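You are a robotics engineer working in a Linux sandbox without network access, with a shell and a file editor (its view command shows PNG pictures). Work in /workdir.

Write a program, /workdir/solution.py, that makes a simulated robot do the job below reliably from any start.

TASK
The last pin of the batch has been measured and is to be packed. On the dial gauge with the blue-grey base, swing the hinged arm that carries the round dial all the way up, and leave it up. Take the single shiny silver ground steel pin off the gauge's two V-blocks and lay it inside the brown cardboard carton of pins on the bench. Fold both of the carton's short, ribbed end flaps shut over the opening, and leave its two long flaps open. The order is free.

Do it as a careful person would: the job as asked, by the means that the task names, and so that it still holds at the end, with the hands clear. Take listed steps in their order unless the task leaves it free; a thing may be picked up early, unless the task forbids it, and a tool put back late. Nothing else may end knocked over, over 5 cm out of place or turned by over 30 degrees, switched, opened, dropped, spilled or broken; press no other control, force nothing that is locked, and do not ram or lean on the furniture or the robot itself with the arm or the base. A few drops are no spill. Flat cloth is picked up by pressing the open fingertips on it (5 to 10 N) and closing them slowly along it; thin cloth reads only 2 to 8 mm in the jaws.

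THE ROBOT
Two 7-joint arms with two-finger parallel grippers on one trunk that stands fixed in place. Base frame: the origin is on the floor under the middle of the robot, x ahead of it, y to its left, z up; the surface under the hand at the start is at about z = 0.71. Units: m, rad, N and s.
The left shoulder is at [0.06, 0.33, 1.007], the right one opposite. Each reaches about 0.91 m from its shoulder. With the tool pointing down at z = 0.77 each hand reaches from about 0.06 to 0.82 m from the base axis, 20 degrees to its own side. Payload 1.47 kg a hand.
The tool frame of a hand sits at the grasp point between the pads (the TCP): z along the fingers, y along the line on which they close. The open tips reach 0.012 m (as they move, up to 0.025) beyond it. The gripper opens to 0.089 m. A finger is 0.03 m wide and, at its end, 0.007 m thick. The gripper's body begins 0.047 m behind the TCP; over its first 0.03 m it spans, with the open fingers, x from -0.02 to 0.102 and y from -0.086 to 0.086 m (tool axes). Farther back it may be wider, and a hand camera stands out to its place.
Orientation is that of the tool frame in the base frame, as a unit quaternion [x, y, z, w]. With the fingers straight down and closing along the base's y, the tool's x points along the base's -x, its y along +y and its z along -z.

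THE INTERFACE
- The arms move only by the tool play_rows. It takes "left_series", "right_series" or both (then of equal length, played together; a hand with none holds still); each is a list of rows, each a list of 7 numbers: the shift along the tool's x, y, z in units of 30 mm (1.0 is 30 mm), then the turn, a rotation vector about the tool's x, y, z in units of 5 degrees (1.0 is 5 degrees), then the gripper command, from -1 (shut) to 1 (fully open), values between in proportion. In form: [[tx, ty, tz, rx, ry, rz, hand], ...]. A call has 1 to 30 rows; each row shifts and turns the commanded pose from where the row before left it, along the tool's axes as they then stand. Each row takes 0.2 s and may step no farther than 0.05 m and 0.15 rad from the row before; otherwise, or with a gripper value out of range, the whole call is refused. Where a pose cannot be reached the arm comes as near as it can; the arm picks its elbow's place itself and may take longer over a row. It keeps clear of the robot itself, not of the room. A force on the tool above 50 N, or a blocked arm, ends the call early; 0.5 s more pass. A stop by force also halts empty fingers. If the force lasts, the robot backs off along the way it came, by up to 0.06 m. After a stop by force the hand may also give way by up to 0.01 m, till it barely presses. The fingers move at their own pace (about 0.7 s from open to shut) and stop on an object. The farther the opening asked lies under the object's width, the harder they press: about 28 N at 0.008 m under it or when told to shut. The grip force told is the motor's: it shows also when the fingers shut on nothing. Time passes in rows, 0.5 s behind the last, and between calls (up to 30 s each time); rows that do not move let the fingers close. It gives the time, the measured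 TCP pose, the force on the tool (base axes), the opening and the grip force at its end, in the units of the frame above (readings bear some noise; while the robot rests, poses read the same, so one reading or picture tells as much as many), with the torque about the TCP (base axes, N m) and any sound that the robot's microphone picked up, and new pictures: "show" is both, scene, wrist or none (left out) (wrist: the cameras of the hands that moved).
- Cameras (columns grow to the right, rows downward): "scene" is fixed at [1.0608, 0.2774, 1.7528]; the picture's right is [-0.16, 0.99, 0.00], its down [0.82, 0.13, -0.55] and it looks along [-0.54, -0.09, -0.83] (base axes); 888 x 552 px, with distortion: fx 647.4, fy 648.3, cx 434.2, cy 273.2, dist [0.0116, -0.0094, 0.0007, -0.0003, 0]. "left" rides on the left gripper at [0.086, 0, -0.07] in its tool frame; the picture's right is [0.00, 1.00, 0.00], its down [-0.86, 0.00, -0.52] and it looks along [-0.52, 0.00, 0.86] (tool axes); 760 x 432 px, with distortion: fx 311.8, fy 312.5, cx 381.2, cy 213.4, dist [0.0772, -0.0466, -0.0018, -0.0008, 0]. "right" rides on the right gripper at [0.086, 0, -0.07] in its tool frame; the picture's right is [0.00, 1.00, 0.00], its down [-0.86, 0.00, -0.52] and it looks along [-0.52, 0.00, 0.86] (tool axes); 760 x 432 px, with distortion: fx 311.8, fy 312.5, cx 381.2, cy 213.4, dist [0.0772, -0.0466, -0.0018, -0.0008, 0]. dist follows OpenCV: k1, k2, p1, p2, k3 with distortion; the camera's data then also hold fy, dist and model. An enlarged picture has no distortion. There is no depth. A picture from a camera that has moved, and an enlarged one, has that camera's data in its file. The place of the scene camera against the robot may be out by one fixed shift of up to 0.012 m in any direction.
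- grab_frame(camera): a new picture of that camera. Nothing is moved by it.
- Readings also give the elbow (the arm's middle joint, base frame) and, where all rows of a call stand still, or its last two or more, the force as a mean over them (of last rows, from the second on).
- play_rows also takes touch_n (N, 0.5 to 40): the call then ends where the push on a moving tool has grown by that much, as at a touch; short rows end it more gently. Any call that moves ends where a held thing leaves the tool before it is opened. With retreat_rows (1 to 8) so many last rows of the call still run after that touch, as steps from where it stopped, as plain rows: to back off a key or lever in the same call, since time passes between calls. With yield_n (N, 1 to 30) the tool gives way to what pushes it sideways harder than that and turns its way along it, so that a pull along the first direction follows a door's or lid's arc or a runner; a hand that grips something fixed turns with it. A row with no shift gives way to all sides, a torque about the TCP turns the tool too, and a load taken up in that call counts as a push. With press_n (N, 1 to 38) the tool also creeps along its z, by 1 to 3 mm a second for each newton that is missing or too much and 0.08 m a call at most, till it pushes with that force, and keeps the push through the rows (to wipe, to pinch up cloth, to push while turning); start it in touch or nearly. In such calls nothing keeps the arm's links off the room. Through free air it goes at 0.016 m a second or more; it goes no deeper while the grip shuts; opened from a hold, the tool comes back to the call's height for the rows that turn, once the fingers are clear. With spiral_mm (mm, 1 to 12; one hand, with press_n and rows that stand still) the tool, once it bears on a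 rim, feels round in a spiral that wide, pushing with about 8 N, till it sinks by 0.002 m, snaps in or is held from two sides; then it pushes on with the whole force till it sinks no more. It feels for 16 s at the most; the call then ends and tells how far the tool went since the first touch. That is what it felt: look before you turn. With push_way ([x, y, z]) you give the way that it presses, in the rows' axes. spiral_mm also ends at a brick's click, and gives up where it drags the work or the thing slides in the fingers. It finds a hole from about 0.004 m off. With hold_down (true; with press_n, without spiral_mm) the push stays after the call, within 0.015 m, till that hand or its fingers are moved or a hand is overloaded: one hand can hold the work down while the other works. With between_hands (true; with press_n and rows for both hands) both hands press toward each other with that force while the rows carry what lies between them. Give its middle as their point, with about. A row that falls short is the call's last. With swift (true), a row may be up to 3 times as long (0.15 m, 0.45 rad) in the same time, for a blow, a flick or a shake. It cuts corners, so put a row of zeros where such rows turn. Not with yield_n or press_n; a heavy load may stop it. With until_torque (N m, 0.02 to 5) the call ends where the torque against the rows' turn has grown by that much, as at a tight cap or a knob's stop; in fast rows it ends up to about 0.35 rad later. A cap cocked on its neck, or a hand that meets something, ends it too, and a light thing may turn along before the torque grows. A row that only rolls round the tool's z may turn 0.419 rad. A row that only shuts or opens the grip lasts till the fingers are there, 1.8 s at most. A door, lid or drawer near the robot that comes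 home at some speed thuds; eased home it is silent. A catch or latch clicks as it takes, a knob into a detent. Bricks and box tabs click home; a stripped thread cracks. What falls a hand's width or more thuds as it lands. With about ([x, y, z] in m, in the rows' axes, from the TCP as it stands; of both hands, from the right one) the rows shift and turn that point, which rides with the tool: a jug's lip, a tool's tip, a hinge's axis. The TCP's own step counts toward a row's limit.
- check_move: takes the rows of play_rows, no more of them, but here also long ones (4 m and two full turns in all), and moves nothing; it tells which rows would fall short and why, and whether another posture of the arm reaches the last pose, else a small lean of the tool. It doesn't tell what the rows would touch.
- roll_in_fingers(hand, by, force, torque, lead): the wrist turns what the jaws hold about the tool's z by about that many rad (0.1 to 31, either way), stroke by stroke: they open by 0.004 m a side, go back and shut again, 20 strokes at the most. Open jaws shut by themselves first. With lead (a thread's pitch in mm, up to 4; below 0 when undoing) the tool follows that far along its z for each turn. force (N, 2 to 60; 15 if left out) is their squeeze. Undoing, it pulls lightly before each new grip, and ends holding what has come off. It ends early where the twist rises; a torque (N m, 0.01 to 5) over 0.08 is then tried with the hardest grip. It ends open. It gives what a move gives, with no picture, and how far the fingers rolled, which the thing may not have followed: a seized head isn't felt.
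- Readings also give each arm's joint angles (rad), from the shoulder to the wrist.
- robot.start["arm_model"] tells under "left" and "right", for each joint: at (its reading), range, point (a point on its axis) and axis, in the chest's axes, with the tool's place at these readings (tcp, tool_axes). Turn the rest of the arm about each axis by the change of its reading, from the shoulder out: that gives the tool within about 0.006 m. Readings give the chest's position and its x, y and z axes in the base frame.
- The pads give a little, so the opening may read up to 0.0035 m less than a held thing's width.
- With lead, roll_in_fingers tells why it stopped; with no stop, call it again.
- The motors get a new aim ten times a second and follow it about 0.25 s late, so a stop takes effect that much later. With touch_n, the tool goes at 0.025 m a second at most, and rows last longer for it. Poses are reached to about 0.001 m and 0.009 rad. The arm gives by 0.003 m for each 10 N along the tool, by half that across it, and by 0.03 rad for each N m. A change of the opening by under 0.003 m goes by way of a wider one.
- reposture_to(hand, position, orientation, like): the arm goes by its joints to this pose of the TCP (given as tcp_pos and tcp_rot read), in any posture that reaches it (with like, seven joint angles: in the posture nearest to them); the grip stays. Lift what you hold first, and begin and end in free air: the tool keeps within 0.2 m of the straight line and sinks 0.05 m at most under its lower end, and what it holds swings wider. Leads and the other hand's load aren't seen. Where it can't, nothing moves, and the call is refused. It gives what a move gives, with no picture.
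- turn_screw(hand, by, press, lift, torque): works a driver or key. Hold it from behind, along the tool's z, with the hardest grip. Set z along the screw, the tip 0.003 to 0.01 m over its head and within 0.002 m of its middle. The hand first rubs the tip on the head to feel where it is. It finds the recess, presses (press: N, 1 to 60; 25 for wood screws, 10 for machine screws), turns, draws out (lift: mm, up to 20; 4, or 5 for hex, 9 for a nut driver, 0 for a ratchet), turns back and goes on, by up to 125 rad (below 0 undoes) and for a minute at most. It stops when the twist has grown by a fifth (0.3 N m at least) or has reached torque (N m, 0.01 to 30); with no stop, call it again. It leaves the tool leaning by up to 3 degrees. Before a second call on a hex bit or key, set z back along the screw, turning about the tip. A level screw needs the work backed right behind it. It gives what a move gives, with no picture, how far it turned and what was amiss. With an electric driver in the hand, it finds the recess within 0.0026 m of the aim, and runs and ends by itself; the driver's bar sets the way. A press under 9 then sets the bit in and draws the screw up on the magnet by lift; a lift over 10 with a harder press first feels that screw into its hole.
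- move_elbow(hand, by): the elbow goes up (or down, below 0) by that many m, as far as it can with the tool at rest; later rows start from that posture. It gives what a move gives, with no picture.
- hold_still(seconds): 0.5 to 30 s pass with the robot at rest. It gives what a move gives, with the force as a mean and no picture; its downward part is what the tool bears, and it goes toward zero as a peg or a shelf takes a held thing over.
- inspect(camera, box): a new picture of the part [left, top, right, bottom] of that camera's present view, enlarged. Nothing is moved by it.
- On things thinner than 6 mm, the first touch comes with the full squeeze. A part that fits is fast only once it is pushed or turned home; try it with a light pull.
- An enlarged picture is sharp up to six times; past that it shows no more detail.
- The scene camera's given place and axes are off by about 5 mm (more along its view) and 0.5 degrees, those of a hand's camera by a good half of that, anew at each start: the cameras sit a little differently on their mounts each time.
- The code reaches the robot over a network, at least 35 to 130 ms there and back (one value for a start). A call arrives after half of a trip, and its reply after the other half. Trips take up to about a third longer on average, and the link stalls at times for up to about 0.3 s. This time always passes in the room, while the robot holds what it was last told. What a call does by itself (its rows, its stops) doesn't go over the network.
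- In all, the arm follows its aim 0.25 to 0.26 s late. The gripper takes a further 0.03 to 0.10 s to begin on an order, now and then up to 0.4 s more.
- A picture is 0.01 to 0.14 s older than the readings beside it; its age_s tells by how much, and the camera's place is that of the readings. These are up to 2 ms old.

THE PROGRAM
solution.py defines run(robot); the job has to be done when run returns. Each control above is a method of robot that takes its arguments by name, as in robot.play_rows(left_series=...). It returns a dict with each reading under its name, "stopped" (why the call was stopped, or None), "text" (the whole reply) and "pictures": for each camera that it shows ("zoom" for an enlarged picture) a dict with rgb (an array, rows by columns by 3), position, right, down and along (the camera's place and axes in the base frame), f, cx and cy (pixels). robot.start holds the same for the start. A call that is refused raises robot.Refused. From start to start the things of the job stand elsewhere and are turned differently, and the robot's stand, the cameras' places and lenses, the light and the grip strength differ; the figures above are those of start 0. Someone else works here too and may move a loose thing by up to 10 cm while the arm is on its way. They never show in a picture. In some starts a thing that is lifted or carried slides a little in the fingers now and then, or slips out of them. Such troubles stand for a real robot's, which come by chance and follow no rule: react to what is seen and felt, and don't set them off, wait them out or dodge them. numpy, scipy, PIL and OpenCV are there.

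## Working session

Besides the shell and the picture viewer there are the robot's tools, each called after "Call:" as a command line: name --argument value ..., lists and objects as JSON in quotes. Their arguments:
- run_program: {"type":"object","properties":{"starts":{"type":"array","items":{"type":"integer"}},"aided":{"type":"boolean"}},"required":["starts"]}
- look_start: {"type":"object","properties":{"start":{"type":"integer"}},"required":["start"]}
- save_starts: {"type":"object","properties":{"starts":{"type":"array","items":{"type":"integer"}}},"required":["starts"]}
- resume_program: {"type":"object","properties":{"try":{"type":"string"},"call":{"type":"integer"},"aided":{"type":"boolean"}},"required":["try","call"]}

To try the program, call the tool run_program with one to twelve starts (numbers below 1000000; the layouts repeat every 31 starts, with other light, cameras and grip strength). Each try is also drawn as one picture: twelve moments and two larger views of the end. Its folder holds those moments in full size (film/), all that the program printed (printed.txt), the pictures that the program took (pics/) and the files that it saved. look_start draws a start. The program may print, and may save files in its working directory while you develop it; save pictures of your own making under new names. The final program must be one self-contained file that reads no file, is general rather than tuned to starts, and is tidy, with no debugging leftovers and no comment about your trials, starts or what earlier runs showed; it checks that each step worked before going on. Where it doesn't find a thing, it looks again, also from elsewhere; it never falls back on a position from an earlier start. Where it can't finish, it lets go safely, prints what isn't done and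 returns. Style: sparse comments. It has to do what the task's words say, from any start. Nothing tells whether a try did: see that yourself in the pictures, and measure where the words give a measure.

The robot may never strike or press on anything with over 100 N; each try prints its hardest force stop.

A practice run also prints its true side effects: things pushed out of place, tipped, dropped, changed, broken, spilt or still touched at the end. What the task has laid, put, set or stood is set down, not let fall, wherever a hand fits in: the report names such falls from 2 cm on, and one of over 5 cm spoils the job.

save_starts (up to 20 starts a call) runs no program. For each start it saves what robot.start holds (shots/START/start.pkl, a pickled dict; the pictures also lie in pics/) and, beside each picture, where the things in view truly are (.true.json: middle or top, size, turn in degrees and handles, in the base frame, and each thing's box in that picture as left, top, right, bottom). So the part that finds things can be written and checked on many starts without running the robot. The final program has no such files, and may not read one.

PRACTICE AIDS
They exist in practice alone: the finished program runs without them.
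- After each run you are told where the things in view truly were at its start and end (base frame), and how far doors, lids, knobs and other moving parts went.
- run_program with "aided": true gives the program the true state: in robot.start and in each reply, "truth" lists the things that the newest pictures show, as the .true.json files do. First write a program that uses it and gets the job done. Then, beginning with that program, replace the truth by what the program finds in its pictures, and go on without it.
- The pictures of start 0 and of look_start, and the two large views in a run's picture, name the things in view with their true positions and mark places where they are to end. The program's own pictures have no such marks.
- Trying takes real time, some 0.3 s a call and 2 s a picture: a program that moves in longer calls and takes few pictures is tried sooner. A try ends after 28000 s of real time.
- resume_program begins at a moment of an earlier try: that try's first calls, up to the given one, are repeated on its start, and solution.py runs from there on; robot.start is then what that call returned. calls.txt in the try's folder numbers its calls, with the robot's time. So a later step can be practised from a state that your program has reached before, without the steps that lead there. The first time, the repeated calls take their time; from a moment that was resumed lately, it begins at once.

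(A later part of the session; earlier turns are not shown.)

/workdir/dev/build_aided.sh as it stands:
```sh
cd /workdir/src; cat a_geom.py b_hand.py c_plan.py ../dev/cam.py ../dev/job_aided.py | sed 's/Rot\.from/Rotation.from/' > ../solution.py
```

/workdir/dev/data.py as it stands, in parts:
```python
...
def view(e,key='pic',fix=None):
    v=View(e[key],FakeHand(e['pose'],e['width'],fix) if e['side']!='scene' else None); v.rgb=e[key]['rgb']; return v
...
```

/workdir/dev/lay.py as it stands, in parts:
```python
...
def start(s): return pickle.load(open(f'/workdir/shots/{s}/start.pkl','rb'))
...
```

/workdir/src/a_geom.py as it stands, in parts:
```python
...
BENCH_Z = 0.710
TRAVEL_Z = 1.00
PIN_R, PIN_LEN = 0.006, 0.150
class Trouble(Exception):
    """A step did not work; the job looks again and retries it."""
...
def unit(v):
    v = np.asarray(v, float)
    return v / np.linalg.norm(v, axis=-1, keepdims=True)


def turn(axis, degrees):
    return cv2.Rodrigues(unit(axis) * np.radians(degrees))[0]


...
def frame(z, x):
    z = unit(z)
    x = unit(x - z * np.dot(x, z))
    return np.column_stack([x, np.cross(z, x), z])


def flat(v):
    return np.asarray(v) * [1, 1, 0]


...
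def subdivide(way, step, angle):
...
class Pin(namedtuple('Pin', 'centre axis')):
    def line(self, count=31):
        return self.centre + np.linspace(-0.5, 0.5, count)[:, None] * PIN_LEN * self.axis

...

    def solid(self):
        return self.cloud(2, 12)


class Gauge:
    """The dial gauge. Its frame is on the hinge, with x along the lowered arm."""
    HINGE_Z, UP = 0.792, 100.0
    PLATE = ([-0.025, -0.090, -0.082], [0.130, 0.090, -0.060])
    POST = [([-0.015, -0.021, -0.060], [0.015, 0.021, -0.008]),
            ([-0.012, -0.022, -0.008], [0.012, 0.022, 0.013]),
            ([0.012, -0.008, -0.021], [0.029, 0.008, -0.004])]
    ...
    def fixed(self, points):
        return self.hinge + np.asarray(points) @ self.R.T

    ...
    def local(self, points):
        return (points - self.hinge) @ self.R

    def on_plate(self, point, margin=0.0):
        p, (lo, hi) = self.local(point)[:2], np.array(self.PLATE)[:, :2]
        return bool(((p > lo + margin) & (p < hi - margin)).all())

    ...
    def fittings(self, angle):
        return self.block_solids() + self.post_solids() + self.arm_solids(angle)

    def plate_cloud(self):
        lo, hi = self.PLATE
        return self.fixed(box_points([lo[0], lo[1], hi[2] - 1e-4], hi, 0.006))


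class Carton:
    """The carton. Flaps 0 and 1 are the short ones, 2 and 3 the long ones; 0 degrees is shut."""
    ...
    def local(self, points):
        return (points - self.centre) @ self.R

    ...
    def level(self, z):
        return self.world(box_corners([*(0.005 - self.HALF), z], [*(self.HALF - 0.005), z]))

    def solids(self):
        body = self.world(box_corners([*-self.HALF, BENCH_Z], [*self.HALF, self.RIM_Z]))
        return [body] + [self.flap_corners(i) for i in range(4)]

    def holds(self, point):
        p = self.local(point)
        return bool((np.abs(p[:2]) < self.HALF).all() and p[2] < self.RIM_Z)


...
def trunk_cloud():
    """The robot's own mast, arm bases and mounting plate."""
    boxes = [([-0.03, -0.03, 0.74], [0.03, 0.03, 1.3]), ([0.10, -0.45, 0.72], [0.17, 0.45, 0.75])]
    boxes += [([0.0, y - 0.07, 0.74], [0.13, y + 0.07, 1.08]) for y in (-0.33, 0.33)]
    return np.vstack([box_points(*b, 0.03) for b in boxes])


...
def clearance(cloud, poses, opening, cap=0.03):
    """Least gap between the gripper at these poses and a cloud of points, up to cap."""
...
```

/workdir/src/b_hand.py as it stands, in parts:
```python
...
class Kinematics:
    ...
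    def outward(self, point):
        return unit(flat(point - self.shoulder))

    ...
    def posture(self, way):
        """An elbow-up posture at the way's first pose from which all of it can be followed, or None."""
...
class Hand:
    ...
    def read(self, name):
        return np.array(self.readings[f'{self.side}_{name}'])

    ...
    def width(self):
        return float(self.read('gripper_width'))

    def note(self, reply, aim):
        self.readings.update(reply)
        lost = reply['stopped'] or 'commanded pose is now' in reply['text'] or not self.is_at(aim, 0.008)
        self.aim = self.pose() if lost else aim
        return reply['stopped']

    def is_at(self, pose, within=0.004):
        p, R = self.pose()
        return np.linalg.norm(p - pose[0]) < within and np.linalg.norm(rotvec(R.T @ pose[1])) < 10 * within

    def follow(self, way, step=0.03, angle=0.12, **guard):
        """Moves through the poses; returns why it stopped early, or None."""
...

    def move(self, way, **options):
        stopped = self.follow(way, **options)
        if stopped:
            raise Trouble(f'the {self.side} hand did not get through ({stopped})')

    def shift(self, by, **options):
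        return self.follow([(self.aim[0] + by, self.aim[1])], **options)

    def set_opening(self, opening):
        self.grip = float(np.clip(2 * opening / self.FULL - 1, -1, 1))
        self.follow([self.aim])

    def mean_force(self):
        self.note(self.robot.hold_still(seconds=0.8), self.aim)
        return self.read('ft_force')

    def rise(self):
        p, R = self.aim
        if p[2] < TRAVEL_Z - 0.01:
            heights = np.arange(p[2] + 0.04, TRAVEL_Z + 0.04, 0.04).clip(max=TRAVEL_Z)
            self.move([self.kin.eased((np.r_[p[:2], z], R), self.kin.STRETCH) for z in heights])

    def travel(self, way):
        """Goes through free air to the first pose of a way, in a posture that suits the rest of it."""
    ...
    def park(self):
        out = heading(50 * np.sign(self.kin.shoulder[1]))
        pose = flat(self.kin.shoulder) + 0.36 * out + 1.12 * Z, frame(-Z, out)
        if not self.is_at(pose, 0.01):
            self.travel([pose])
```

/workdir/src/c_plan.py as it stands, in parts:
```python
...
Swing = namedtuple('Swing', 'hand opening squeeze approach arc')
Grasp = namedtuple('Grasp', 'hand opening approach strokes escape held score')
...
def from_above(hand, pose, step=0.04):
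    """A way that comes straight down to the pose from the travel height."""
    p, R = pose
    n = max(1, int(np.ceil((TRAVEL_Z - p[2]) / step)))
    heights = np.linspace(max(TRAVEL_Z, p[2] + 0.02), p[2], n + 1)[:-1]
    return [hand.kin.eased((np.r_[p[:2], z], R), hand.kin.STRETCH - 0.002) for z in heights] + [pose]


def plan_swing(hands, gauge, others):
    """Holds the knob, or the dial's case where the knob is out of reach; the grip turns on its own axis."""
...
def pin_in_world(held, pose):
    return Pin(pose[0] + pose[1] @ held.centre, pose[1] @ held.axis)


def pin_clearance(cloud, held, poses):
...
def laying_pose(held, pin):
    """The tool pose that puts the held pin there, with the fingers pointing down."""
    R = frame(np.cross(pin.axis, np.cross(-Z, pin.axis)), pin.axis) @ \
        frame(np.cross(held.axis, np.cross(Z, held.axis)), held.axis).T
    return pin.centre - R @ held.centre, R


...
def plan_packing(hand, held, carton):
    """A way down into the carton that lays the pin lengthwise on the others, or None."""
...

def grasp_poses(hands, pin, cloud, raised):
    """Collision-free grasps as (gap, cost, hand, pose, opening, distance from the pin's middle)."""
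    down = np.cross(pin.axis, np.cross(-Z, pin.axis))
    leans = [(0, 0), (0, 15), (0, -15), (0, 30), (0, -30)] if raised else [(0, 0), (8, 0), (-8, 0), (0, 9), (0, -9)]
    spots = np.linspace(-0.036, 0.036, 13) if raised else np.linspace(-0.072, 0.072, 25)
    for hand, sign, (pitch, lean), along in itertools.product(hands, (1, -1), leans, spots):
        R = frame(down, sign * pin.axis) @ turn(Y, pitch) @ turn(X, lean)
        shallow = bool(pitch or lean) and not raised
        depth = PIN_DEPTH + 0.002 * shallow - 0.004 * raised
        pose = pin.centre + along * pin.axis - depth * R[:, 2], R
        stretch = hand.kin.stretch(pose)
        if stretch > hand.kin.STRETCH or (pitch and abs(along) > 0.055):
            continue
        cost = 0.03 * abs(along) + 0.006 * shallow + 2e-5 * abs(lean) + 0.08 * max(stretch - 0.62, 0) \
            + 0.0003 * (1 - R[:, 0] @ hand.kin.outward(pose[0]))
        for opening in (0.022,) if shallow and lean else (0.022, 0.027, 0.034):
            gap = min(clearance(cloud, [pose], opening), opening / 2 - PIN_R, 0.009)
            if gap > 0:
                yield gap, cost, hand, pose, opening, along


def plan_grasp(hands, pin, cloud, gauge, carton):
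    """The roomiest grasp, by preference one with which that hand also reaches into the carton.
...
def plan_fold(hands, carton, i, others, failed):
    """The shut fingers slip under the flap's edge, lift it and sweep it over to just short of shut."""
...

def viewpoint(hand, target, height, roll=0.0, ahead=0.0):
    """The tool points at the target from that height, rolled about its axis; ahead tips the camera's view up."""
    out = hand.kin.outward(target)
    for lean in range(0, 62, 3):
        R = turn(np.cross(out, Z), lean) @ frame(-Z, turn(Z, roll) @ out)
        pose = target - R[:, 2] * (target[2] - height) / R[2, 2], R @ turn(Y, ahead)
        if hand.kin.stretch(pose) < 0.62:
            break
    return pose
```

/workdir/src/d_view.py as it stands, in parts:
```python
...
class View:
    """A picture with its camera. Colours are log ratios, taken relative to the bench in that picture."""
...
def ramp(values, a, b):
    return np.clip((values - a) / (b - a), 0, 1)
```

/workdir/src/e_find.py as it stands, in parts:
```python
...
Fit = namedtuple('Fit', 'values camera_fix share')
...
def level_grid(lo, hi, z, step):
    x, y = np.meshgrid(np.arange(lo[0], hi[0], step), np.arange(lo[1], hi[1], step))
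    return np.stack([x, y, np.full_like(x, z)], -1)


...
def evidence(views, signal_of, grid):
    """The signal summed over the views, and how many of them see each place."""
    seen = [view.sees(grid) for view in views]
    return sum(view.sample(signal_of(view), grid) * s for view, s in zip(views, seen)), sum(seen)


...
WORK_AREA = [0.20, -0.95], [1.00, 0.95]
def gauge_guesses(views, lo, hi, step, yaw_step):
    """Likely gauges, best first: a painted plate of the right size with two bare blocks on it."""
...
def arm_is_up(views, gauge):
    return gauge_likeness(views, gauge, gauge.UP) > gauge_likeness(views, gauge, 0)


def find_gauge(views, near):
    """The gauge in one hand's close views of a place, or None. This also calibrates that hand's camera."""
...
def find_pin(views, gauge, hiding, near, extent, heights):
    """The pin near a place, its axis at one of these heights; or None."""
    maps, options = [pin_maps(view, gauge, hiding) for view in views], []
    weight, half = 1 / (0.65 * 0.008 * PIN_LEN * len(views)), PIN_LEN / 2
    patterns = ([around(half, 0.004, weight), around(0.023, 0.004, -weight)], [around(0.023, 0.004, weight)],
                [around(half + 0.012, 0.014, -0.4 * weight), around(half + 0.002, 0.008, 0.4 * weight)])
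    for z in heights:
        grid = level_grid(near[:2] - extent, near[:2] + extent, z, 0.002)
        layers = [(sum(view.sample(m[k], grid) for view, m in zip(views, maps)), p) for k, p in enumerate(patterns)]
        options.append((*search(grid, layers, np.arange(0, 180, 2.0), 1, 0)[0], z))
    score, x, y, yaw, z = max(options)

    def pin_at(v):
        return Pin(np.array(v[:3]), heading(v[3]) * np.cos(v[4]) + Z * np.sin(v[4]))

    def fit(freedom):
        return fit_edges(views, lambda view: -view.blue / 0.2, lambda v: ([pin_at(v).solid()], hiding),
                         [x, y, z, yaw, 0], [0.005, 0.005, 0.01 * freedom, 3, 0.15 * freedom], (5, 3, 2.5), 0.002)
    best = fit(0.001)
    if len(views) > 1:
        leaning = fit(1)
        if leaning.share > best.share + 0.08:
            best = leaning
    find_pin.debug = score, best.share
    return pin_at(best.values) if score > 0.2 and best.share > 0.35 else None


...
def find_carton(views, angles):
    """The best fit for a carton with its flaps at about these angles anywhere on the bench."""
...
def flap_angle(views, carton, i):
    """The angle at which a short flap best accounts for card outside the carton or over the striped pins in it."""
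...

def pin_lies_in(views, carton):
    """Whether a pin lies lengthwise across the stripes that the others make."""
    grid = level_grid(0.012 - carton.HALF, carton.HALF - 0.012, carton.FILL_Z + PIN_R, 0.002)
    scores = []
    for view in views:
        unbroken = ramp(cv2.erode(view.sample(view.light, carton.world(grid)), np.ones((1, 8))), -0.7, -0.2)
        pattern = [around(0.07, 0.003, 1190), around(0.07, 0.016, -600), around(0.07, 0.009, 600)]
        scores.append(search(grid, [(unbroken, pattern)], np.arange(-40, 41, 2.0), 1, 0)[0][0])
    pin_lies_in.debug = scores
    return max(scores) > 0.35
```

View /workdir/pics/m.png

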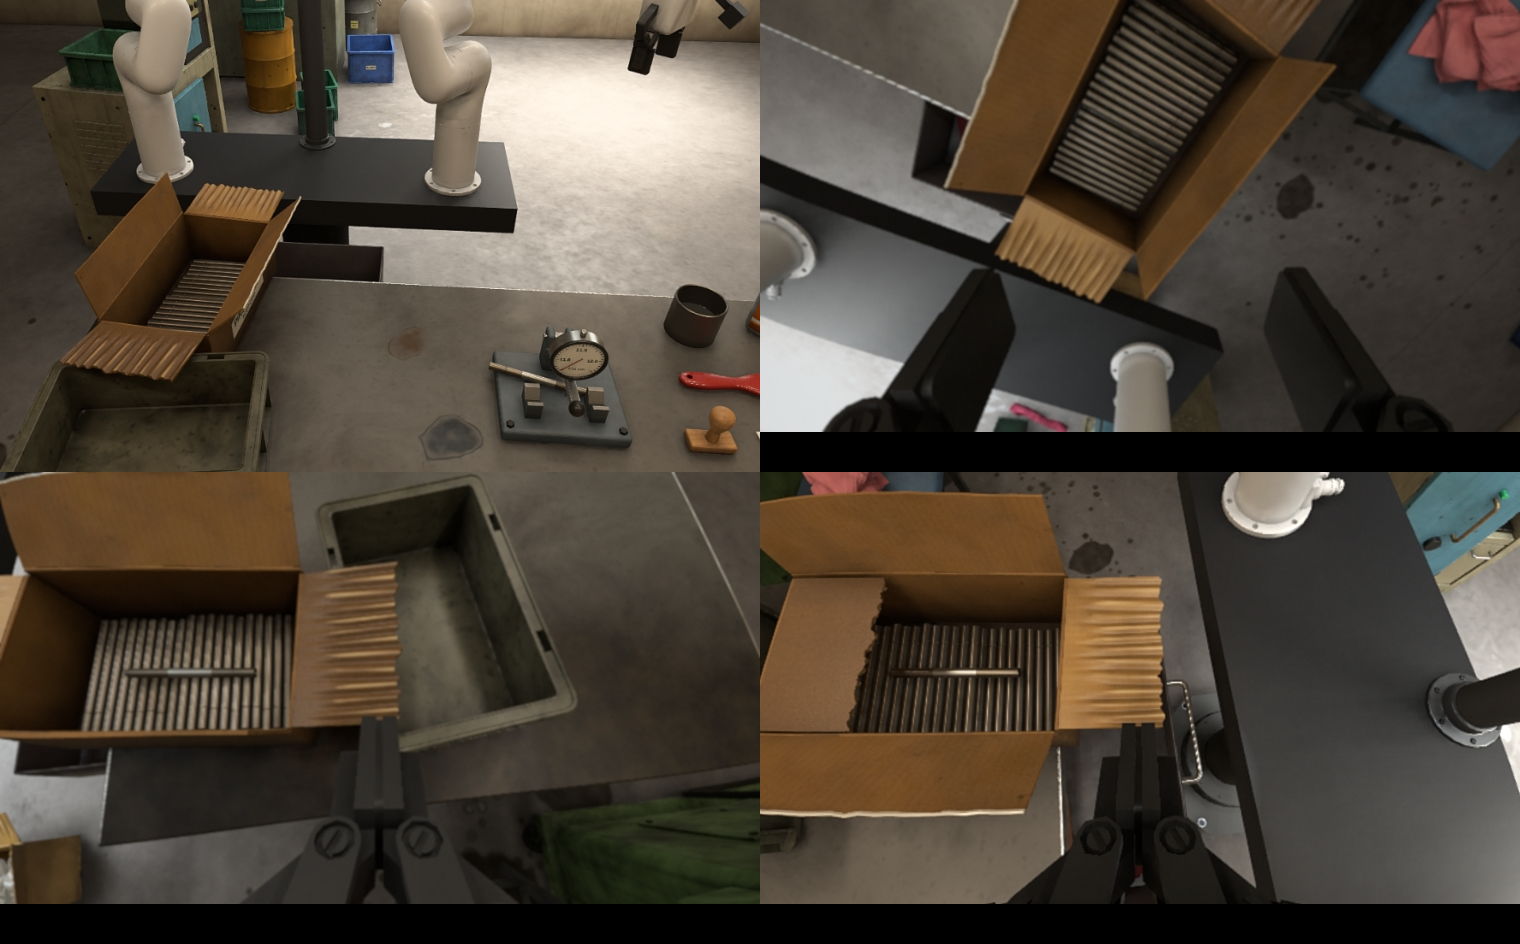

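```bash
cd /workdir/src; python3 - <<'E'
def sub(f,a,b):
    s=open(f).read(); assert s.count(a)==1,(f,a,s.count(a)); open(f,'w').write(s.replace(a,b))
# geometry
sub('a_geom.py','''    def solid(self):
        return self.cloud(2, 12)
''','''    def solid(self):
        return self.cloud(2, 12)

    def offset(self, other):
        """How far the other pin lies beside this one; a shift along the axis counts less."""
        if other is None:
            return np.inf
        beside = np.linalg.norm(np.cross(other.line(2) - self.centre, self.axis), axis=1).max()
        return max(beside, 0.3 * abs((other.centre - self.centre) @ self.axis))
''')
sub('a_geom.py','''    def on_plate(self, point, margin=0.0):''','''    def middle(self):
        return self.fixed([0.055, 0.0, -0.045])

    def pin_heights(self, angle):
        """Where a pin's axis may lie: on the plate, in the V-blocks or across the lowered arm."""
        tops = [self.PLATE[1][2], self.V_SEAT] + [self.BAR[1][2]] * int(angle == 0)
        return [self.HINGE_Z + top + PIN_R for top in tops]

    def on_plate(self, point, margin=0.0):''')
sub('a_geom.py','''    def holds(self, point):
        p = self.local(point)
        return bool((np.abs(p[:2]) < self.HALF).all() and p[2] < self.RIM_Z)
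''','''    def is_under(self, point):
        return bool((np.abs(self.local(point)[:2]) < self.HALF).all())

    def offset(self, other):
        return np.linalg.norm(self.level(0) - other.level(0), axis=1).max()
''')
# hand
sub('b_hand.py','''    def note(self, reply, aim):''','''    def grips_pin(self):
        return self.grip < -0.9 and abs(self.width() - 2 * PIN_R) < 0.004

    def look(self):
        return View(self.robot.grab_frame(camera=self.side)['pictures'][self.side], self)

    def note(self, reply, aim):''')
sub('b_hand.py','''    def move(self, way, **options):
        stopped = self.follow(way, **options)
        if stopped:
            raise Trouble(f'the {self.side} hand did not get through ({stopped})')
''','''    def move(self, way, **options):
        stopped = self.follow(way, **options)
        if stopped:
            raise Trouble(f'the {self.side} hand did not get through ({stopped})')

    def retrace(self, way):
        """Goes back from where the hand stands on a way to its beginning."""
        poses = subdivide(way, 0.008, 0.04)
        nearest = int(np.argmin([np.linalg.norm(p - self.aim[0]) for p, _ in poses]))
        self.follow(poses[:nearest + 1][::-1])
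''')
sub('b_hand.py','''    def mean_force(self):
        self.note(self.robot.hold_still(seconds=0.8), self.aim)
        return self.read('ft_force')
''','''    def rest(self):
        self.note(self.robot.hold_still(seconds=0.8), self.aim)
''')
# planning
sub('c_plan.py','''def grasp_poses(hands''','''def plan_setting_down(hand, hands, spots, cloud):
    """A way down to the bench, at a bare spot that suits both hands."""
    options = []
    for (clutter, centre, axis), sign in itertools.product(spots, (1, -1)):
        p, R = laying_pose(hand.held, Pin(centre, sign * axis))
        stretch = max(h.kin.stretch((p, R)) for h in hands)
        if hand.kin.stretch((p, R)) < hand.kin.STRETCH - 0.003:
            options.append((clutter + 5 * max(stretch - 0.61, 0) - 0.02 * R[:, 0] @ hand.kin.outward(p), (p, R)))
    for _, (p, R) in sorted(options, key=lambda o: o[0]):
        way = from_above(hand, (p, R)) + [(p - 0.014 * Z, R)]
        poses = subdivide(way, 0.025, 0.1)
        if min(clearance(cloud, poses, 0.034), pin_clearance(cloud, hand.held, poses)) > 0.022 \\
                and hand.kin.posture(way) is not None:
            return way
    raise Trouble('there is no free place to put the pin down')


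def grasp_poses(hands''')
# finding
sub('e_find.py','''    find_pin.debug = score, best.share
''','')
sub('e_find.py','''    pin_lies_in.debug = scores
    return max(scores) > 0.35''','''    return max(scores) > 0.35


def bench_spots(views, gauge, carton):
    """Places for the pin on the bench beside the gauge, as (how cluttered, centre, axis)."""
    spots, side = [], np.sign(gauge.local(carton.centre)[1])
    patch = level_grid([-0.095, -0.04], [0.095, 0.04], -PIN_R, 0.005) @ gauge.R.T

    def clutter(view):
        return np.maximum(ramp(np.abs(view.light), 0.2, 0.45), ramp(np.abs(view.blue), 0.04, 0.1))
    maps = {view: clutter(view) for view in views}
    for x, y in itertools.product(np.arange(-0.05, 0.1, 0.025), np.arange(0.15, 0.40, 0.025)):
        centre = flat(gauge.fixed([x, side * y, 0])) + (BENCH_Z + PIN_R) * Z
        total, seen = evidence(views, maps.get, centre + patch)
        spots.append((np.mean((total + 0.2) / (seen + 0.2)), centre, gauge.R[:, 0]))
    return spots
''')
E
cat > f_job.py <<'E'


# ---------------------------------------------------------------- the job

SHUT = 13


class Job:
    def __init__(self, robot):
        self.robot, readings = robot, dict(robot.start)
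        self.hands = [Hand(robot, side, readings) for side in ('left', 'right')]
        hands = {hand.side: hand for hand in self.hands}
        self.overview = [View(picture, hands.get(name)) for name, picture in robot.start['pictures'].items()]
        self.gauge = self.carton = self.pin = self.doubted_pin = self.pin_left_at = None
        self.arm_angle, self.packed = 0.0, False
        self.failed_lays, self.failed_folds = 0, []

    # ---- looking

    def use(self, hand):
        for other in self.hands:
            if other is not hand:
                other.park()
        hand.rise()
        return hand

    def carrier(self):
        return next((hand for hand in self.hands if hand.held), None)

    def looker(self, target):
        """The hand to look at a place with, its fingers out of the way."""
        hand = self.use(self.carrier() or min(self.hands, key=lambda h: np.linalg.norm(h.kin.shoulder - target)))
        if not hand.held and hand.grip < 1:
            hand.set_opening(hand.FULL)
        return hand

    def views_from(self, hand, poses):
        views = []
        for pose in poses:
            hand.travel([pose])
            views.append(hand.look())
        return views

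    def close_views(self, target):
        hand = self.looker(target)
        return self.views_from(hand, [viewpoint(hand, target, TRAVEL_Z, roll, 5) for roll in (-85, 0, 85)])

    def scene_view(self):
        return View(self.robot.grab_frame(camera='scene')['pictures']['scene'])

    def survey(self):
        views = []
        for y in (0.6, 0.25, -0.1, -0.5):
            target = np.array([0.58, y, BENCH_Z])
            hand = self.looker(target)
            views += self.views_from(hand, [viewpoint(hand, target, 1.15, 0, 14)])
        hand.park()
        return views + [self.scene_view()]

    def carton_views(self):
        """Views from above, with the carton's length across the picture."""
        middle, (along, across, _) = self.carton.centre + 0.8 * Z, self.carton.R.T
        hand = self.looker(middle)
        out = hand.kin.outward(middle)
        roll = np.degrees(np.arctan(np.cross(out, across)[2] / (out @ across + 1e-9)))
        shifts = (0,) if hand.held else (-0.08, 0.08)
        poses = [viewpoint(hand, middle, 1.12, roll, 12, shift * along) for shift in shifts]
        return self.views_from(hand, sorted(poses, key=lambda pose: np.linalg.norm(pose[0] - hand.aim[0])))

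    def look_at_carton(self):
        """Measures the carton and its flaps, following it where it has been moved."""
        for attempt in range(4):
            views = self.carton_views()
            carton, share = read_carton(views, self.carton)
            if share > 0.6 and np.linalg.norm(carton.centre - self.carton.centre) < 0.06 \
                    and abs(carton.R[:, 0] @ self.carton.R[:, 0]) > 0.9:
                self.carton = carton
                return views
            if share > 0.5:
                self.carton = carton
            elif attempt < 3:
                self.carton = find_carton(self.survey(), self.carton.angles)[0]
        raise Trouble('the carton was not found')

    def check_carton(self, hand):
        carton, share = fit_carton([hand.look()], self.carton)
        if share < 0.45 or carton.offset(self.carton) > 0.016:
            raise Trouble('the carton is not where it was')

    def look_at_gauge(self, guess):
        """Measures the gauge, its arm and a pin near it. Tells whether the gauge was there."""
        views = self.close_views(guess.middle())
        gauge = find_gauge(views, guess.middle())
        if gauge:
            self.gauge, self.arm_angle = gauge, gauge.UP * arm_is_up(views, gauge)
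            if not self.packed and not self.carrier():
                self.pin = self.spot_pin(views, gauge.middle(), 0.2)
        return gauge is not None

    def spot_pin(self, views, near, extent, heights=None):
        heights = heights or [BENCH_Z + PIN_R] + self.gauge.pin_heights(self.arm_angle)
        hiding = self.gauge.fittings(self.arm_angle) + self.carton.solids()
        return find_pin(views, self.gauge, hiding, near, extent, heights)

    def search_pin(self):
        """Looks where the pin was last, then in the carton, then all over the bench."""
        last = self.gauge.middle() if self.pin_left_at is None else self.pin_left_at
        places = sorted(level_grid([0.55, -0.5], [0.8, 0.8], 0.73, 0.24).reshape(-1, 3),
                        key=lambda place: np.linalg.norm(flat(place - last)))
        for n, place in enumerate([flat(last) + 0.73 * Z] + places):
            self.pin = self.spot_pin(self.close_views(place), place, 0.2)
            if self.pin and np.linalg.norm(flat(self.pin.centre - place)) > 0.08:
                self.pin = self.spot_pin(self.close_views(self.pin.centre), self.pin.centre, 0.06)
            if self.pin:
                return
            if n == 0 and pin_lies_in(self.look_at_carton(), self.carton):
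                self.packed = True
                return
        raise Trouble('the pin was not found')

    def get_bearings(self):
        views, self.overview = self.overview or self.survey(), None
        self.carton = find_carton(views, Carton.OPEN)[0]
        self.look_at_carton()
        if not any(map(self.look_at_gauge, gauge_guesses(views, *WORK_AREA, 0.008, 10.0))):
            raise Trouble('the gauge was not found')

    # ---- the gauge's arm

    def pin_goes_first(self):
        """Whether the pin lies on the arm, or is clearly easier to grip while the arm is down."""
        if self.pin is None or self.arm_angle:
            return False
        if self.pin.centre[2] > self.gauge.HINGE_Z:
            return True
        down, up = (self.grasp_with_arm_at(angle) for angle in (0.0, self.gauge.UP))
        return down is not None and (up is None or down.score > up.score + 0.004)

    def raise_arm(self):
        if not self.arm_angle:
            others = np.vstack([self.carton.cloud()] + ([self.pin.cloud()] if self.pin else []))
            self.swing(plan_swing(self.hands, self.gauge, others))
        if not self.look_at_gauge(self.gauge) or not self.arm_angle:
            raise Trouble('the gauge arm is not seen to be up')

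    def swing(self, plan):
        """The arm falls back if it is let go early, so it is led all the way to its stop."""
        hand, top = self.use(plan.hand), self.gauge.UP
        arc = [plan.arc(angle) for angle in np.arange(0, top - 3, 4.0)]
        hand.set_opening(plan.opening)
        hand.travel(plan.approach + arc[::6])
        hand.move(plan.approach[1:-2])
        hand.move(plan.approach[-2:], step=0.006, touch_n=8)
        hand.set_opening(plan.squeeze)
        if hand.width() > plan.squeeze + 0.002:
            if hand.follow(arc[1:]):
                hand.retrace(arc)
            else:
                hand.follow([plan.arc(angle) for angle in np.arange(top - 3, top + 3.1)], touch_n=6)
        hand.set_opening(plan.opening)
        hand.shift(-0.05 * hand.aim[1][:, 2], step=0.012)

    # ---- the pin

    def grasp_with_arm_at(self, angle):
        cloud = [self.gauge.cloud(angle), self.carton.cloud()]
        if self.pin.centre[2] < self.gauge.pin_heights(angle)[0] - 0.004:
            cloud.append(self.gauge.plate_cloud())
        return plan_grasp(self.hands, self.pin, np.vstack(cloud), self.gauge, self.carton)

    def pack_pin(self):
        """Takes the pin up and lays it in the carton, by way of the bench where the other hand is needed."""
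        for _ in range(3):
            if not self.carrier():
                if self.pin is None:
                    self.search_pin()
                if self.packed:
                    return
                self.pick()
            hand = self.carrier()
            if self.failed_lays < 2 and plan_packing(hand, hand.held, self.carton):
                self.look_at_carton()
                way = plan_packing(hand, hand.held, self.carton)
                if way:
                    return self.lay_in_carton(hand, way)
            self.set_down(hand)
        raise Trouble('no hand gets the pin into the carton')

    def pick(self):
        grasp, pin = self.grasp_with_arm_at(self.arm_angle), self.pin
        self.pin_left_at = pin.centre
        if grasp is None:
            self.pin = None
            raise Trouble('there is no room to grip the pin')
        hand, (p, R) = self.use(grasp.hand), grasp.approach[-1]
        hand.set_opening(grasp.opening)
        hand.travel(grasp.approach + grasp.strokes[:1] + grasp.escape)
        hand.move(grasp.approach[1:-3], touch_n=8)
        seen, self.pin = self.spot_pin([hand.look()], pin.centre, 0.02, [pin.centre[2]]), None
        if pin.offset(seen) > (0.009 if hand.camera_fix is None else 0.004) and pin.offset(self.doubted_pin) > 0.003:
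            self.doubted_pin = pin
            raise Trouble('the pin is not where it was')
        hand.move(grasp.approach[-3:-1], step=0.005, touch_n=5)
        self.close_on(hand, (p, R))
        for stroke in grasp.strokes:
            stopped = hand.follow([stroke], step=0.005, touch_n=8)
            hand.set_opening(grasp.opening)
            if stopped:
                raise Trouble('the pin caught on something')
            self.close_on(hand, (p, R))
        hand.held = grasp.held
        if hand.follow(grasp.escape[:2], step=0.005, angle=0.04, touch_n=10) or hand.follow(grasp.escape[2:], step=0.015):
            if hand.grips_pin():
                hand.retrace([(p, R)] + grasp.escape)
                self.let_go(hand)
            raise Trouble('the pin did not come up')

    def close_on(self, hand, pose):
        grip = hand.grip
        if hand.follow([pose], step=0.005, touch_n=5) and not hand.is_at(pose, 0.003):
            raise Trouble('the fingers met something on the way to the pin')
        hand.set_opening(0)
        if not hand.grips_pin():
            hand.set_opening((grip + 1) / 2 * hand.FULL)
            raise Trouble('the fingers did not close on the pin')

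    def let_go(self, hand):
        self.pin_left_at, hand.held = pin_in_world(hand.held, hand.pose()).centre, None
        hand.set_opening(0.020)
        hand.shift(0.03 * Z, step=0.008)

    def lower(self, hand, way):
        """Lowers the pin till it bears at about the planned height, then lets go and withdraws."""
        p, R = way[-2]
        early = hand.follow(way[1:-2] + [(p + 0.02 * Z, R)], step=0.005, touch_n=4)
        bears = not early and hand.follow(way[-1:], step=0.003, touch_n=3)
        if not hand.grips_pin():
            raise Trouble('the pin left the fingers')
        if not bears:
            hand.retrace(way)
            raise Trouble('the pin did not come to rest where it should')
        self.let_go(hand)
        hand.move(way[-3::-1])

    def lay_in_carton(self, hand, way):
        hand.travel(way)
        self.check_carton(hand)
        self.failed_lays += 1
        self.lower(hand, way)
        self.packed = pin_lies_in(self.look_at_carton(), self.carton)
        if not self.packed:
            raise Trouble('the pin is not seen in the carton')

    def set_down(self, hand):
        beside = self.gauge.middle() + 0.2 * unit(flat(self.carton.centre - self.gauge.middle()))
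        views = self.views_from(self.use(hand), [viewpoint(hand, beside, 1.05, 0, 20)]) + [self.scene_view()]
        cloud = np.vstack([self.gauge.cloud(self.arm_angle), self.gauge.plate_cloud(), self.carton.cloud()])
        way = plan_setting_down(hand, self.hands, bench_spots(views, self.gauge, self.carton), cloud)
        hand.travel(way)
        self.lower(hand, way)
        self.failed_lays = 0

    # ---- the flaps

    def open_short_flaps(self):
        return [i for i in Carton.SHORT_FLAPS if self.carton.angles[i] > SHUT]

    def fold_flaps(self):
        for i in self.open_short_flaps():
            others = np.vstack([self.gauge.cloud(self.arm_angle), trunk_cloud()])
            self.fold(i, plan_fold(self.hands, self.carton, i, others, self.failed_folds))
            self.look_at_carton()
        if self.open_short_flaps():
            raise Trouble('a short flap is still open')

    def fold(self, i, plan):
        hand = self.use(plan.hand)
        hand.set_opening(0)
        hand.travel(plan.approach + plan.sweep)
        self.check_carton(hand)
        self.failed_folds.append(plan.key)
        p, R = plan.approach[-1]
        stopped = hand.follow(plan.approach[1:-1], step=0.005, touch_n=4)
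        if not stopped and hand.follow([(p, R)], step=0.005, touch_n=4):
            stopped = hand.follow([(flat(p) + (hand.pose()[0][2] + 0.003) * Z, R)], step=0.005, touch_n=4)
        if stopped:
            hand.retrace(plan.approach)
            raise Trouble('something is in the way under the flap')
        hand.move(plan.sweep, step=0.005, touch_n=6)
        if not hand.shift(-0.016 * Z, step=0.002, touch_n=3):
            hand.shift(-0.010 * Z, step=0.0006, touch_n=3)
        self.carton.angles[i] = 0
        hand.shift(0.03 * Z, step=0.015)

    # ---- the whole

    def back_off(self):
        """Brings the hands up into free air and notes whether the pin has left the fingers."""
        for hand in self.hands:
            hand.rest()
            if hand.held and not hand.grips_pin():
                self.pin_left_at, hand.held = pin_in_world(hand.held, hand.pose()).centre, None
            if hand.aim[0][2] < TRAVEL_Z - 0.01 and not hand.held:
                hand.shift(-0.03 * hand.aim[1][:, 2], step=0.01)
            hand.rise()

    def attempt(self, step, tries, before_retry=None):
        for n in range(tries):
            try:
                if n:
                    self.back_off()
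                    if before_retry:
                        before_retry()
                step()
                return True
            except (Trouble, self.robot.Refused) as trouble:
                print(f'Trouble: {trouble}.')
        return False

    def do(self):
        if not self.attempt(self.get_bearings, 3):
            return
        if self.pin_goes_first():
            self.attempt(self.pack_pin, 8)
            self.attempt(self.raise_arm, 3)
        else:
            self.attempt(self.raise_arm, 3)
            self.attempt(self.pack_pin, 8)
        if self.packed:
            self.attempt(self.fold_flaps, 6, self.look_at_carton)
        if self.arm_angle and self.look_at_gauge(self.gauge) and not self.arm_angle:
            self.attempt(self.raise_arm, 2)

    def withdraw(self):
        self.back_off()
        if self.carrier():
            self.set_down(self.carrier())
        for hand in self.hands:
            hand.park()

    def left_undone(self):
        flaps_open = self.carton is None or self.open_short_flaps()
        return ['raising the gauge arm'] * (not self.arm_angle) + ['packing the pin'] * (not self.packed) \
            + ['folding the short flaps'] * bool(flaps_open)


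def run(robot):
    job = Job(robot)
    job.attempt(job.do, 1)
    job.attempt(job.withdraw, 3)
    undone = job.left_undone()
    print(f'Not done: {", ".join(undone)}.' if undone else 'Done: arm up, pin packed, short flaps shut.')
E
python3 - <<'E'
def sub(f,a,b):
    s=open(f).read(); assert s.count(a)==1,(f,a,s.count(a)); open(f,'w').write(s.replace(a,b))
sub('/workdir/src/c_plan.py','''def viewpoint(hand, target, height, roll=0.0, ahead=0.0):
    """The tool points at the target from that height, rolled about its axis; ahead tips the camera's view up."""
    out = hand.kin.outward(target)
    for lean in range(0, 62, 3):
        R = turn(np.cross(out, Z), lean) @ frame(-Z, turn(Z, roll) @ out)
        pose = target - R[:, 2] * (target[2] - height) / R[2, 2], R @ turn(Y, ahead)
''','''def viewpoint(hand, target, height, roll, ahead, shift=0.0):
    """The tool points at the target from that height, rolled about its axis; ahead tips the camera's view up."""
    out = hand.kin.outward(target)
    for lean in range(0, 62, 3):
        R = turn(np.cross(out, Z), lean) @ frame(-Z, turn(Z, roll) @ out)
        pose = target + shift - R[:, 2] * (target[2] - height) / R[2, 2], R @ turn(Y, ahead)
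''')
sub('/workdir/src/e_find.py','''def pin_lies_in(views, carton):''','''def read_carton(views, known):
    """The carton at or near its known place, with its short flaps measured; and the share that was confirmed."""
    carton, share = fit_carton(views, known)
    if share < 0.8:
        turned = fit_carton(views, Carton(*known.pose + [0, 0, 180], known.angles), (24, 12, 6, 4))
        carton, share = max((carton, share), turned, find_carton(views, known.angles), key=lambda f: f[1])
    if len(views) > 1:
        fit_carton(views, carton, (4,))
        angles = [flap_angle(views, carton, i) for i in Carton.SHORT_FLAPS]
        if np.abs(angles - carton.angles[:2]).max() > 10:
            other, other_share = fit_carton(views, Carton(*carton.pose, np.r_[angles, carton.angles[2:]]))
            if other_share > share - 0.05:
                return other, other_share
    return carton, share


def pin_lies_in(views, carton):''')
E
cat > /workdir/dev/trace.py <<'E'


# ---- dev tracing
import pickle, traceback, time as _t
_OUT, _REC = [], []
_say = print
def _log(*a): _OUT.append(' '.join(map(str, a)))
def print(*a): _log(*a); _say(*a)
def _fmt(v):
    if isinstance(v, Carton): return f'Carton({v.pose.round(4)} {v.angles.round()})'
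    if isinstance(v, Gauge): return f'Gauge({v.pose.round(4)})'
    if isinstance(v, Pin): return f'Pin({v.centre.round(4)} yaw {np.degrees(np.arctan2(v.axis[1], v.axis[0])):.1f} tilt {np.degrees(np.arcsin(v.axis[2])):.1f})'
    if isinstance(v, Fit): return f'Fit({v.values.round(4)} share {v.share:.2f})'
    if isinstance(v, Grasp): return f'Grasp({v.hand.side} w{v.opening} strokes {len(v.strokes)} held {v.held.centre.round(3)} score {v.score:.4f})'
    if isinstance(v, Fold): return f'Fold{v.key}'
    if isinstance(v, Swing): return f'Swing({v.hand.side} {v.opening})'
    if isinstance(v, (tuple, list)) and len(v) < 4: return '(' + ', '.join(map(_fmt, v)) + ')'
    if isinstance(v, (tuple, list)): return f'[{len(v)}]'
    if isinstance(v, float): return f'{v:.3f}'
    return str(v)[:100] if not isinstance(v, View) else 'view'
_depth = [0]
def _wrap(f, name, enter):
    def g(*a, **k):
        if enter: _log('  ' * _depth[0] + f'{name} @{len(_REC)}')
        _depth[0] += 1
        try: r = f(*a, **k)
        finally: _depth[0] -= 1
        if not enter: _log('  ' * _depth[0] + f'{name} -> {_fmt(r)}')
        return r
    return g
for _n in 'gauge_guesses find_gauge arm_is_up find_pin find_carton read_carton flap_angle pin_lies_in plan_grasp plan_fold plan_swing'.split():
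    globals()[_n] = _wrap(globals()[_n], _n, False)
for _n in 'survey look_at_carton look_at_gauge search_pin swing pick lower set_down fold back_off withdraw'.split():
    setattr(Job, _n, _wrap(getattr(Job, _n), _n, True))
_fc = fit_carton
def _cc(self, hand, f=Job.check_carton):
    global fit_carton
    fit_carton = _wrap(_fc, 'check_carton', False)
    try: f(self, hand)
    finally: fit_carton = _fc
Job.check_carton = _cc
class _Spy:
    def __init__(s, r): s.r, s.start, s.Refused = r, r.start, r.Refused
    def __getattr__(s, n):
        def call(**k):
            rep = getattr(s.r, n)(**k)
            _REC.append((n, k, {a: b for a, b in rep.items()}))
            notes = [l for l in rep.get('text', '').split('\n') if 'heard' in l]
            if rep.get('stopped') or notes:
                side = k.get('hand') or ('left' if 'left_series' in k else 'right')
                _log('  ' * _depth[0] + f'! @{len(_REC)} t{rep.get("time_s")} {str(rep.get("stopped"))[:90]} {notes} at {rep.get(side + "_tcp_pos")} w {rep.get(side + "_gripper_width")}')
            return rep
        return call
_run = run
def run(robot):
    np.set_printoptions(precision=4, suppress=True)
    try: globals().get('_stage', _run)(_Spy(robot))
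    except Exception: print(traceback.format_exc())
    _log('time', [r[2].get('time_s') for r in _REC if 'time_s' in r[2]][-1:], 'cpu %.0f' % _t.process_time())
    if not globals().get('_REPLAY'):
        open('out.txt', 'w').write('\n'.join(_OUT) + '\n'); pickle.dump((dict(robot.start), _REC), open('rec.pkl', 'wb'))
E
cat > /workdir/dev/build.sh <<'E'
# usage: build.sh [dev files to append]
cd /workdir/src; cat a_geom.py b_hand.py c_plan.py d_view.py e_find.py f_job.py > ../solution.py
for f in "$@"; do cat ../dev/$f >> ../solution.py; done
E
sh /workdir/dev/build.sh trace.py; cd /workdir; python3 -c "import solution"
```

```text
(no output)
```

Call:
run_program --starts '[0]'

```text
start 0: the program ran to its end; ended at 236 s after 109 calls; force stops 0; side effects: none; picture: runs/010_start0/film.png
truly, at the start (base frame, m): comparator arm middle [0.668, 0.42, 0.833], turned to -0.0 degrees (shut 0.0, open 100.0); ground steel pin middle [0.659, 0.486, 0.738], turned -166.0 degrees; pin carton top [0.463, -0.218, 0.714], turned -87.0 degrees; pin carton outer short flap middle [0.451, -0.023, 0.826], turned to 170.2 degrees (shut 0.0, open 140.0); pin carton inner short flap middle [0.475, -0.414, 0.819], turned to 178.2 degrees (shut 0.0, open 140.0); pin carton taped flap middle [0.346, -0.225, 0.852], turned to 136.2 degrees (shut 0.0, open 140.0); pin carton plain flap middle [0.555, -0.212, 0.866], turned to 99.0 degrees (shut 0.0, open 140.0); degreaser spray bottle trigger middle [0.45, 0.771, 0.89], turned to -0.0 degrees (shut 0.0, open 20.0); pin carton middle [0.463, -0.218, 0.765], turned -87.0 degrees; unground steel pin middle [0.45, -0.12, 0.73], turned 7.0 degrees; unground steel pin middle [0.452, -0.144, 0.73], turned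 7.0 degrees; unground steel pin middle [0.451, -0.107, 0.73], turned 7.0 degrees; unground steel pin middle [0.454, -0.132, 0.73], turned 7.0 degrees; unground steel pin middle [0.449, -0.094, 0.73], turned 7.0 degrees; unground steel pin middle [0.453, -0.157, 0.73], turned 7.0 degrees; unground steel pin middle [0.457, -0.169, 0.73], turned 7.0 degrees
truly, at the end (base frame, m): comparator arm middle [0.53, 0.42, 0.867], turned to 100.0 degrees (shut 0.0, open 100.0); ground steel pin middle [0.462, -0.217, 0.742], turned 93.0 degrees; pin carton outer short flap middle [0.457, -0.126, 0.818], turned to -0.0 degrees (shut 0.0, open 140.0); pin carton inner short flap middle [0.468, -0.31, 0.818], turned to -0.0 degrees (shut 0.0, open 140.0); degreaser spray bottle trigger middle [0.45, 0.771, 0.89], turned to -0.0 degrees (shut 0.0, open 20.0); comparator needle middle [0.524, 0.412, 0.878], turned to -135.0 degrees (shut -140.0, open 140.0); degreaser spray bottle middle [0.46, 0.8, 0.822], turned 70.0 degrees; comparator plunger middle [0.589, 0.42, 0.879], slid to -0.0 (shut 0.0, open 0.005); oil tin middle [0.47, 0.67, 0.745], turned -90.0 degrees
truly, parts that move: comparator arm turns from 0 (shut) to 100 (open) degrees: -0 at the start, -0 to 100 on the way, 100 at the end; pin carton outer short flap turns from 0 (shut) to 140 (open) degrees: 170.2 at the start, -0 to 170.3 on the way, -0 at the end; pin carton inner short flap turns from 0 (shut) to 140 (open) degrees: 178.2 at the start, -0 to 178.6 on the way, -0 at the end; pin carton taped flap turns from 0 (shut) to 140 (open) degrees: 136.2 at the start, 136.2 to 136.9 on the way, 136.9 at the end; pin carton plain flap turns from 0 (shut) to 140 (open) degrees: 99 at the start, 99 to 99.2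 on the way, 99.2 at the end; degreaser spray bottle trigger turns from 0 (shut) to 20 (open) degrees: -0 at the start, -0 to -0 on the way, -0 at the end; driving dog screw turns from 0 (shut) to 450 (open) degrees: 0 at the start, 0 to 0 on the way, 0 at the end; comparator plunger slides from 0 (shut) to 5 (open) mm: -0 at the start, -0 to -0 on the way, -0 at the end
Done: arm up, pin packed, short flaps shut.
```

```bash
cd /workdir; cat runs/010_start0/out.txt; ls runs/010_start0; du -sh runs/010_start0
```

```text
find_carton -> (Carton([  0.4605  -0.2223 272.8439] [171. 177. 135.  99.]), 0.548)
look_at_carton @0
    flap_angle -> 171.000
    flap_angle -> 177.000
  read_carton -> (Carton([  0.4598  -0.2165 273.2383] [172. 177. 134. 100.]), 0.921)
gauge_guesses -> (Gauge([0.584 0.418 0.   ]), Gauge([  0.712   0.338 130.   ]))
look_at_gauge @5
    gauge_guesses -> (Gauge([0.584 0.42  0.   ]))
    arm_is_up -> False
  find_gauge -> Gauge([ 0.5839  0.4209 -0.2231])
  arm_is_up -> False
  find_pin -> Pin([0.6585 0.4867 0.738 ] yaw 13.9 tilt 0.0)
plan_grasp -> Grasp(left w0.027 strokes 2 held [-0.024 -0.     0.02 ] score 0.0102)
plan_grasp -> Grasp(left w0.034 strokes 2 held [-0.012  0.     0.02 ] score 0.0127)
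plan_swing -> Swing(left 0.044)
swing @12
  ! @19 t45.8 stopped in row 5 (left hand): the force on the tool changed by as much as was asked; the c [] at [0.5573, 0.42, 0.9375] w 0.0219
look_at_gauge @21
    gauge_guesses -> (Gauge([0.5839 0.4197 0.    ]), Gauge([  0.7339   0.4167 177.    ]), Gauge([  0.6559   0.2877 105.    ]))
    arm_is_up -> True
  find_gauge -> Gauge([ 0.5839  0.4209 -0.2503])
  arm_is_up -> True
  find_pin -> Pin([0.6585 0.4867 0.738 ] yaw 13.8 tilt 0.0)
pick @29
  plan_grasp -> Grasp(left w0.034 strokes 2 held [-0.012  0.     0.02 ] score 0.0127)
  find_pin -> Pin([0.6575 0.4858 0.738 ] yaw 13.9 tilt 0.0)
look_at_carton @46
  read_carton -> (Carton([  0.4618  -0.2164 273.3833] [173. 177. 135. 100.]), 0.916)
check_carton -> (Carton([  0.4622  -0.2143 273.2998] [173. 177. 138.  98.]), 0.868)
lower @50
  ! @53 t112.7 stopped in row 8 (left hand): the force on the tool changed by as much as was asked; the c [] at [0.4629, -0.2302, 0.7629] w 0.012
look_at_carton @56
    flap_angle -> 171.000
    flap_angle -> 177.000
  read_carton -> (Carton([  0.4601  -0.2169 273.3231] [172. 177. 134. 100.]), 0.920)
pin_lies_in -> True
plan_fold -> Fold(0, 'left', 0)
fold @61
  check_carton -> (Carton([  0.4617  -0.2159 273.4037] [168. 177. 135.  99.]), 0.934)
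  ! @72 t159.3 None ['heard: thud'] at [0.4565, -0.1465, 0.8445] w 0.0
  ! @73 t161.2 stopped in row 6 (left hand): the force on the tool changed by as much as was asked; the c [] at [0.4564, -0.1467, 0.8435] w 0.0
look_at_carton @74
    flap_angle -> 0.000
    flap_angle -> 177.000
  read_carton -> (Carton([  0.461   -0.2162 273.2873] [ -0. 178. 135. 100.]), 0.944)
plan_fold -> Fold(1, 'right', 0)
fold @80
  check_carton -> (Carton([  0.461   -0.2174 273.3148] [ -0. 176. 136.  99.]), 0.924)
  ! @91 t207.3 stopped in row 4 (right hand): the force on the tool changed by as much as was asked; the  [] at [0.4654, -0.2861, 0.8437] w 0.0001
look_at_carton @92
    flap_angle -> 0.000
    flap_angle -> 0.000
  read_carton -> (Carton([  0.4567  -0.2169 273.1664] [  0.  -0. 130. 101.]), 0.967)
look_at_gauge @98
    gauge_guesses -> (Gauge([0.5839 0.4197 0.    ]), Gauge([  0.7339   0.4167 177.    ]), Gauge([   0.6619    0.5487 -108.    ]))
    arm_is_up -> True
  find_gauge -> Gauge([ 0.5837  0.421  -0.2201])
  arm_is_up -> True
withdraw @106
  back_off @106
Done: arm up, pin packed, short flaps shut.
time [235.9] cpu 14
calls.txt
film
film.png
out.txt
pics
printed.txt
rec.pkl
solution.py
39M	runs/010_start0
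```

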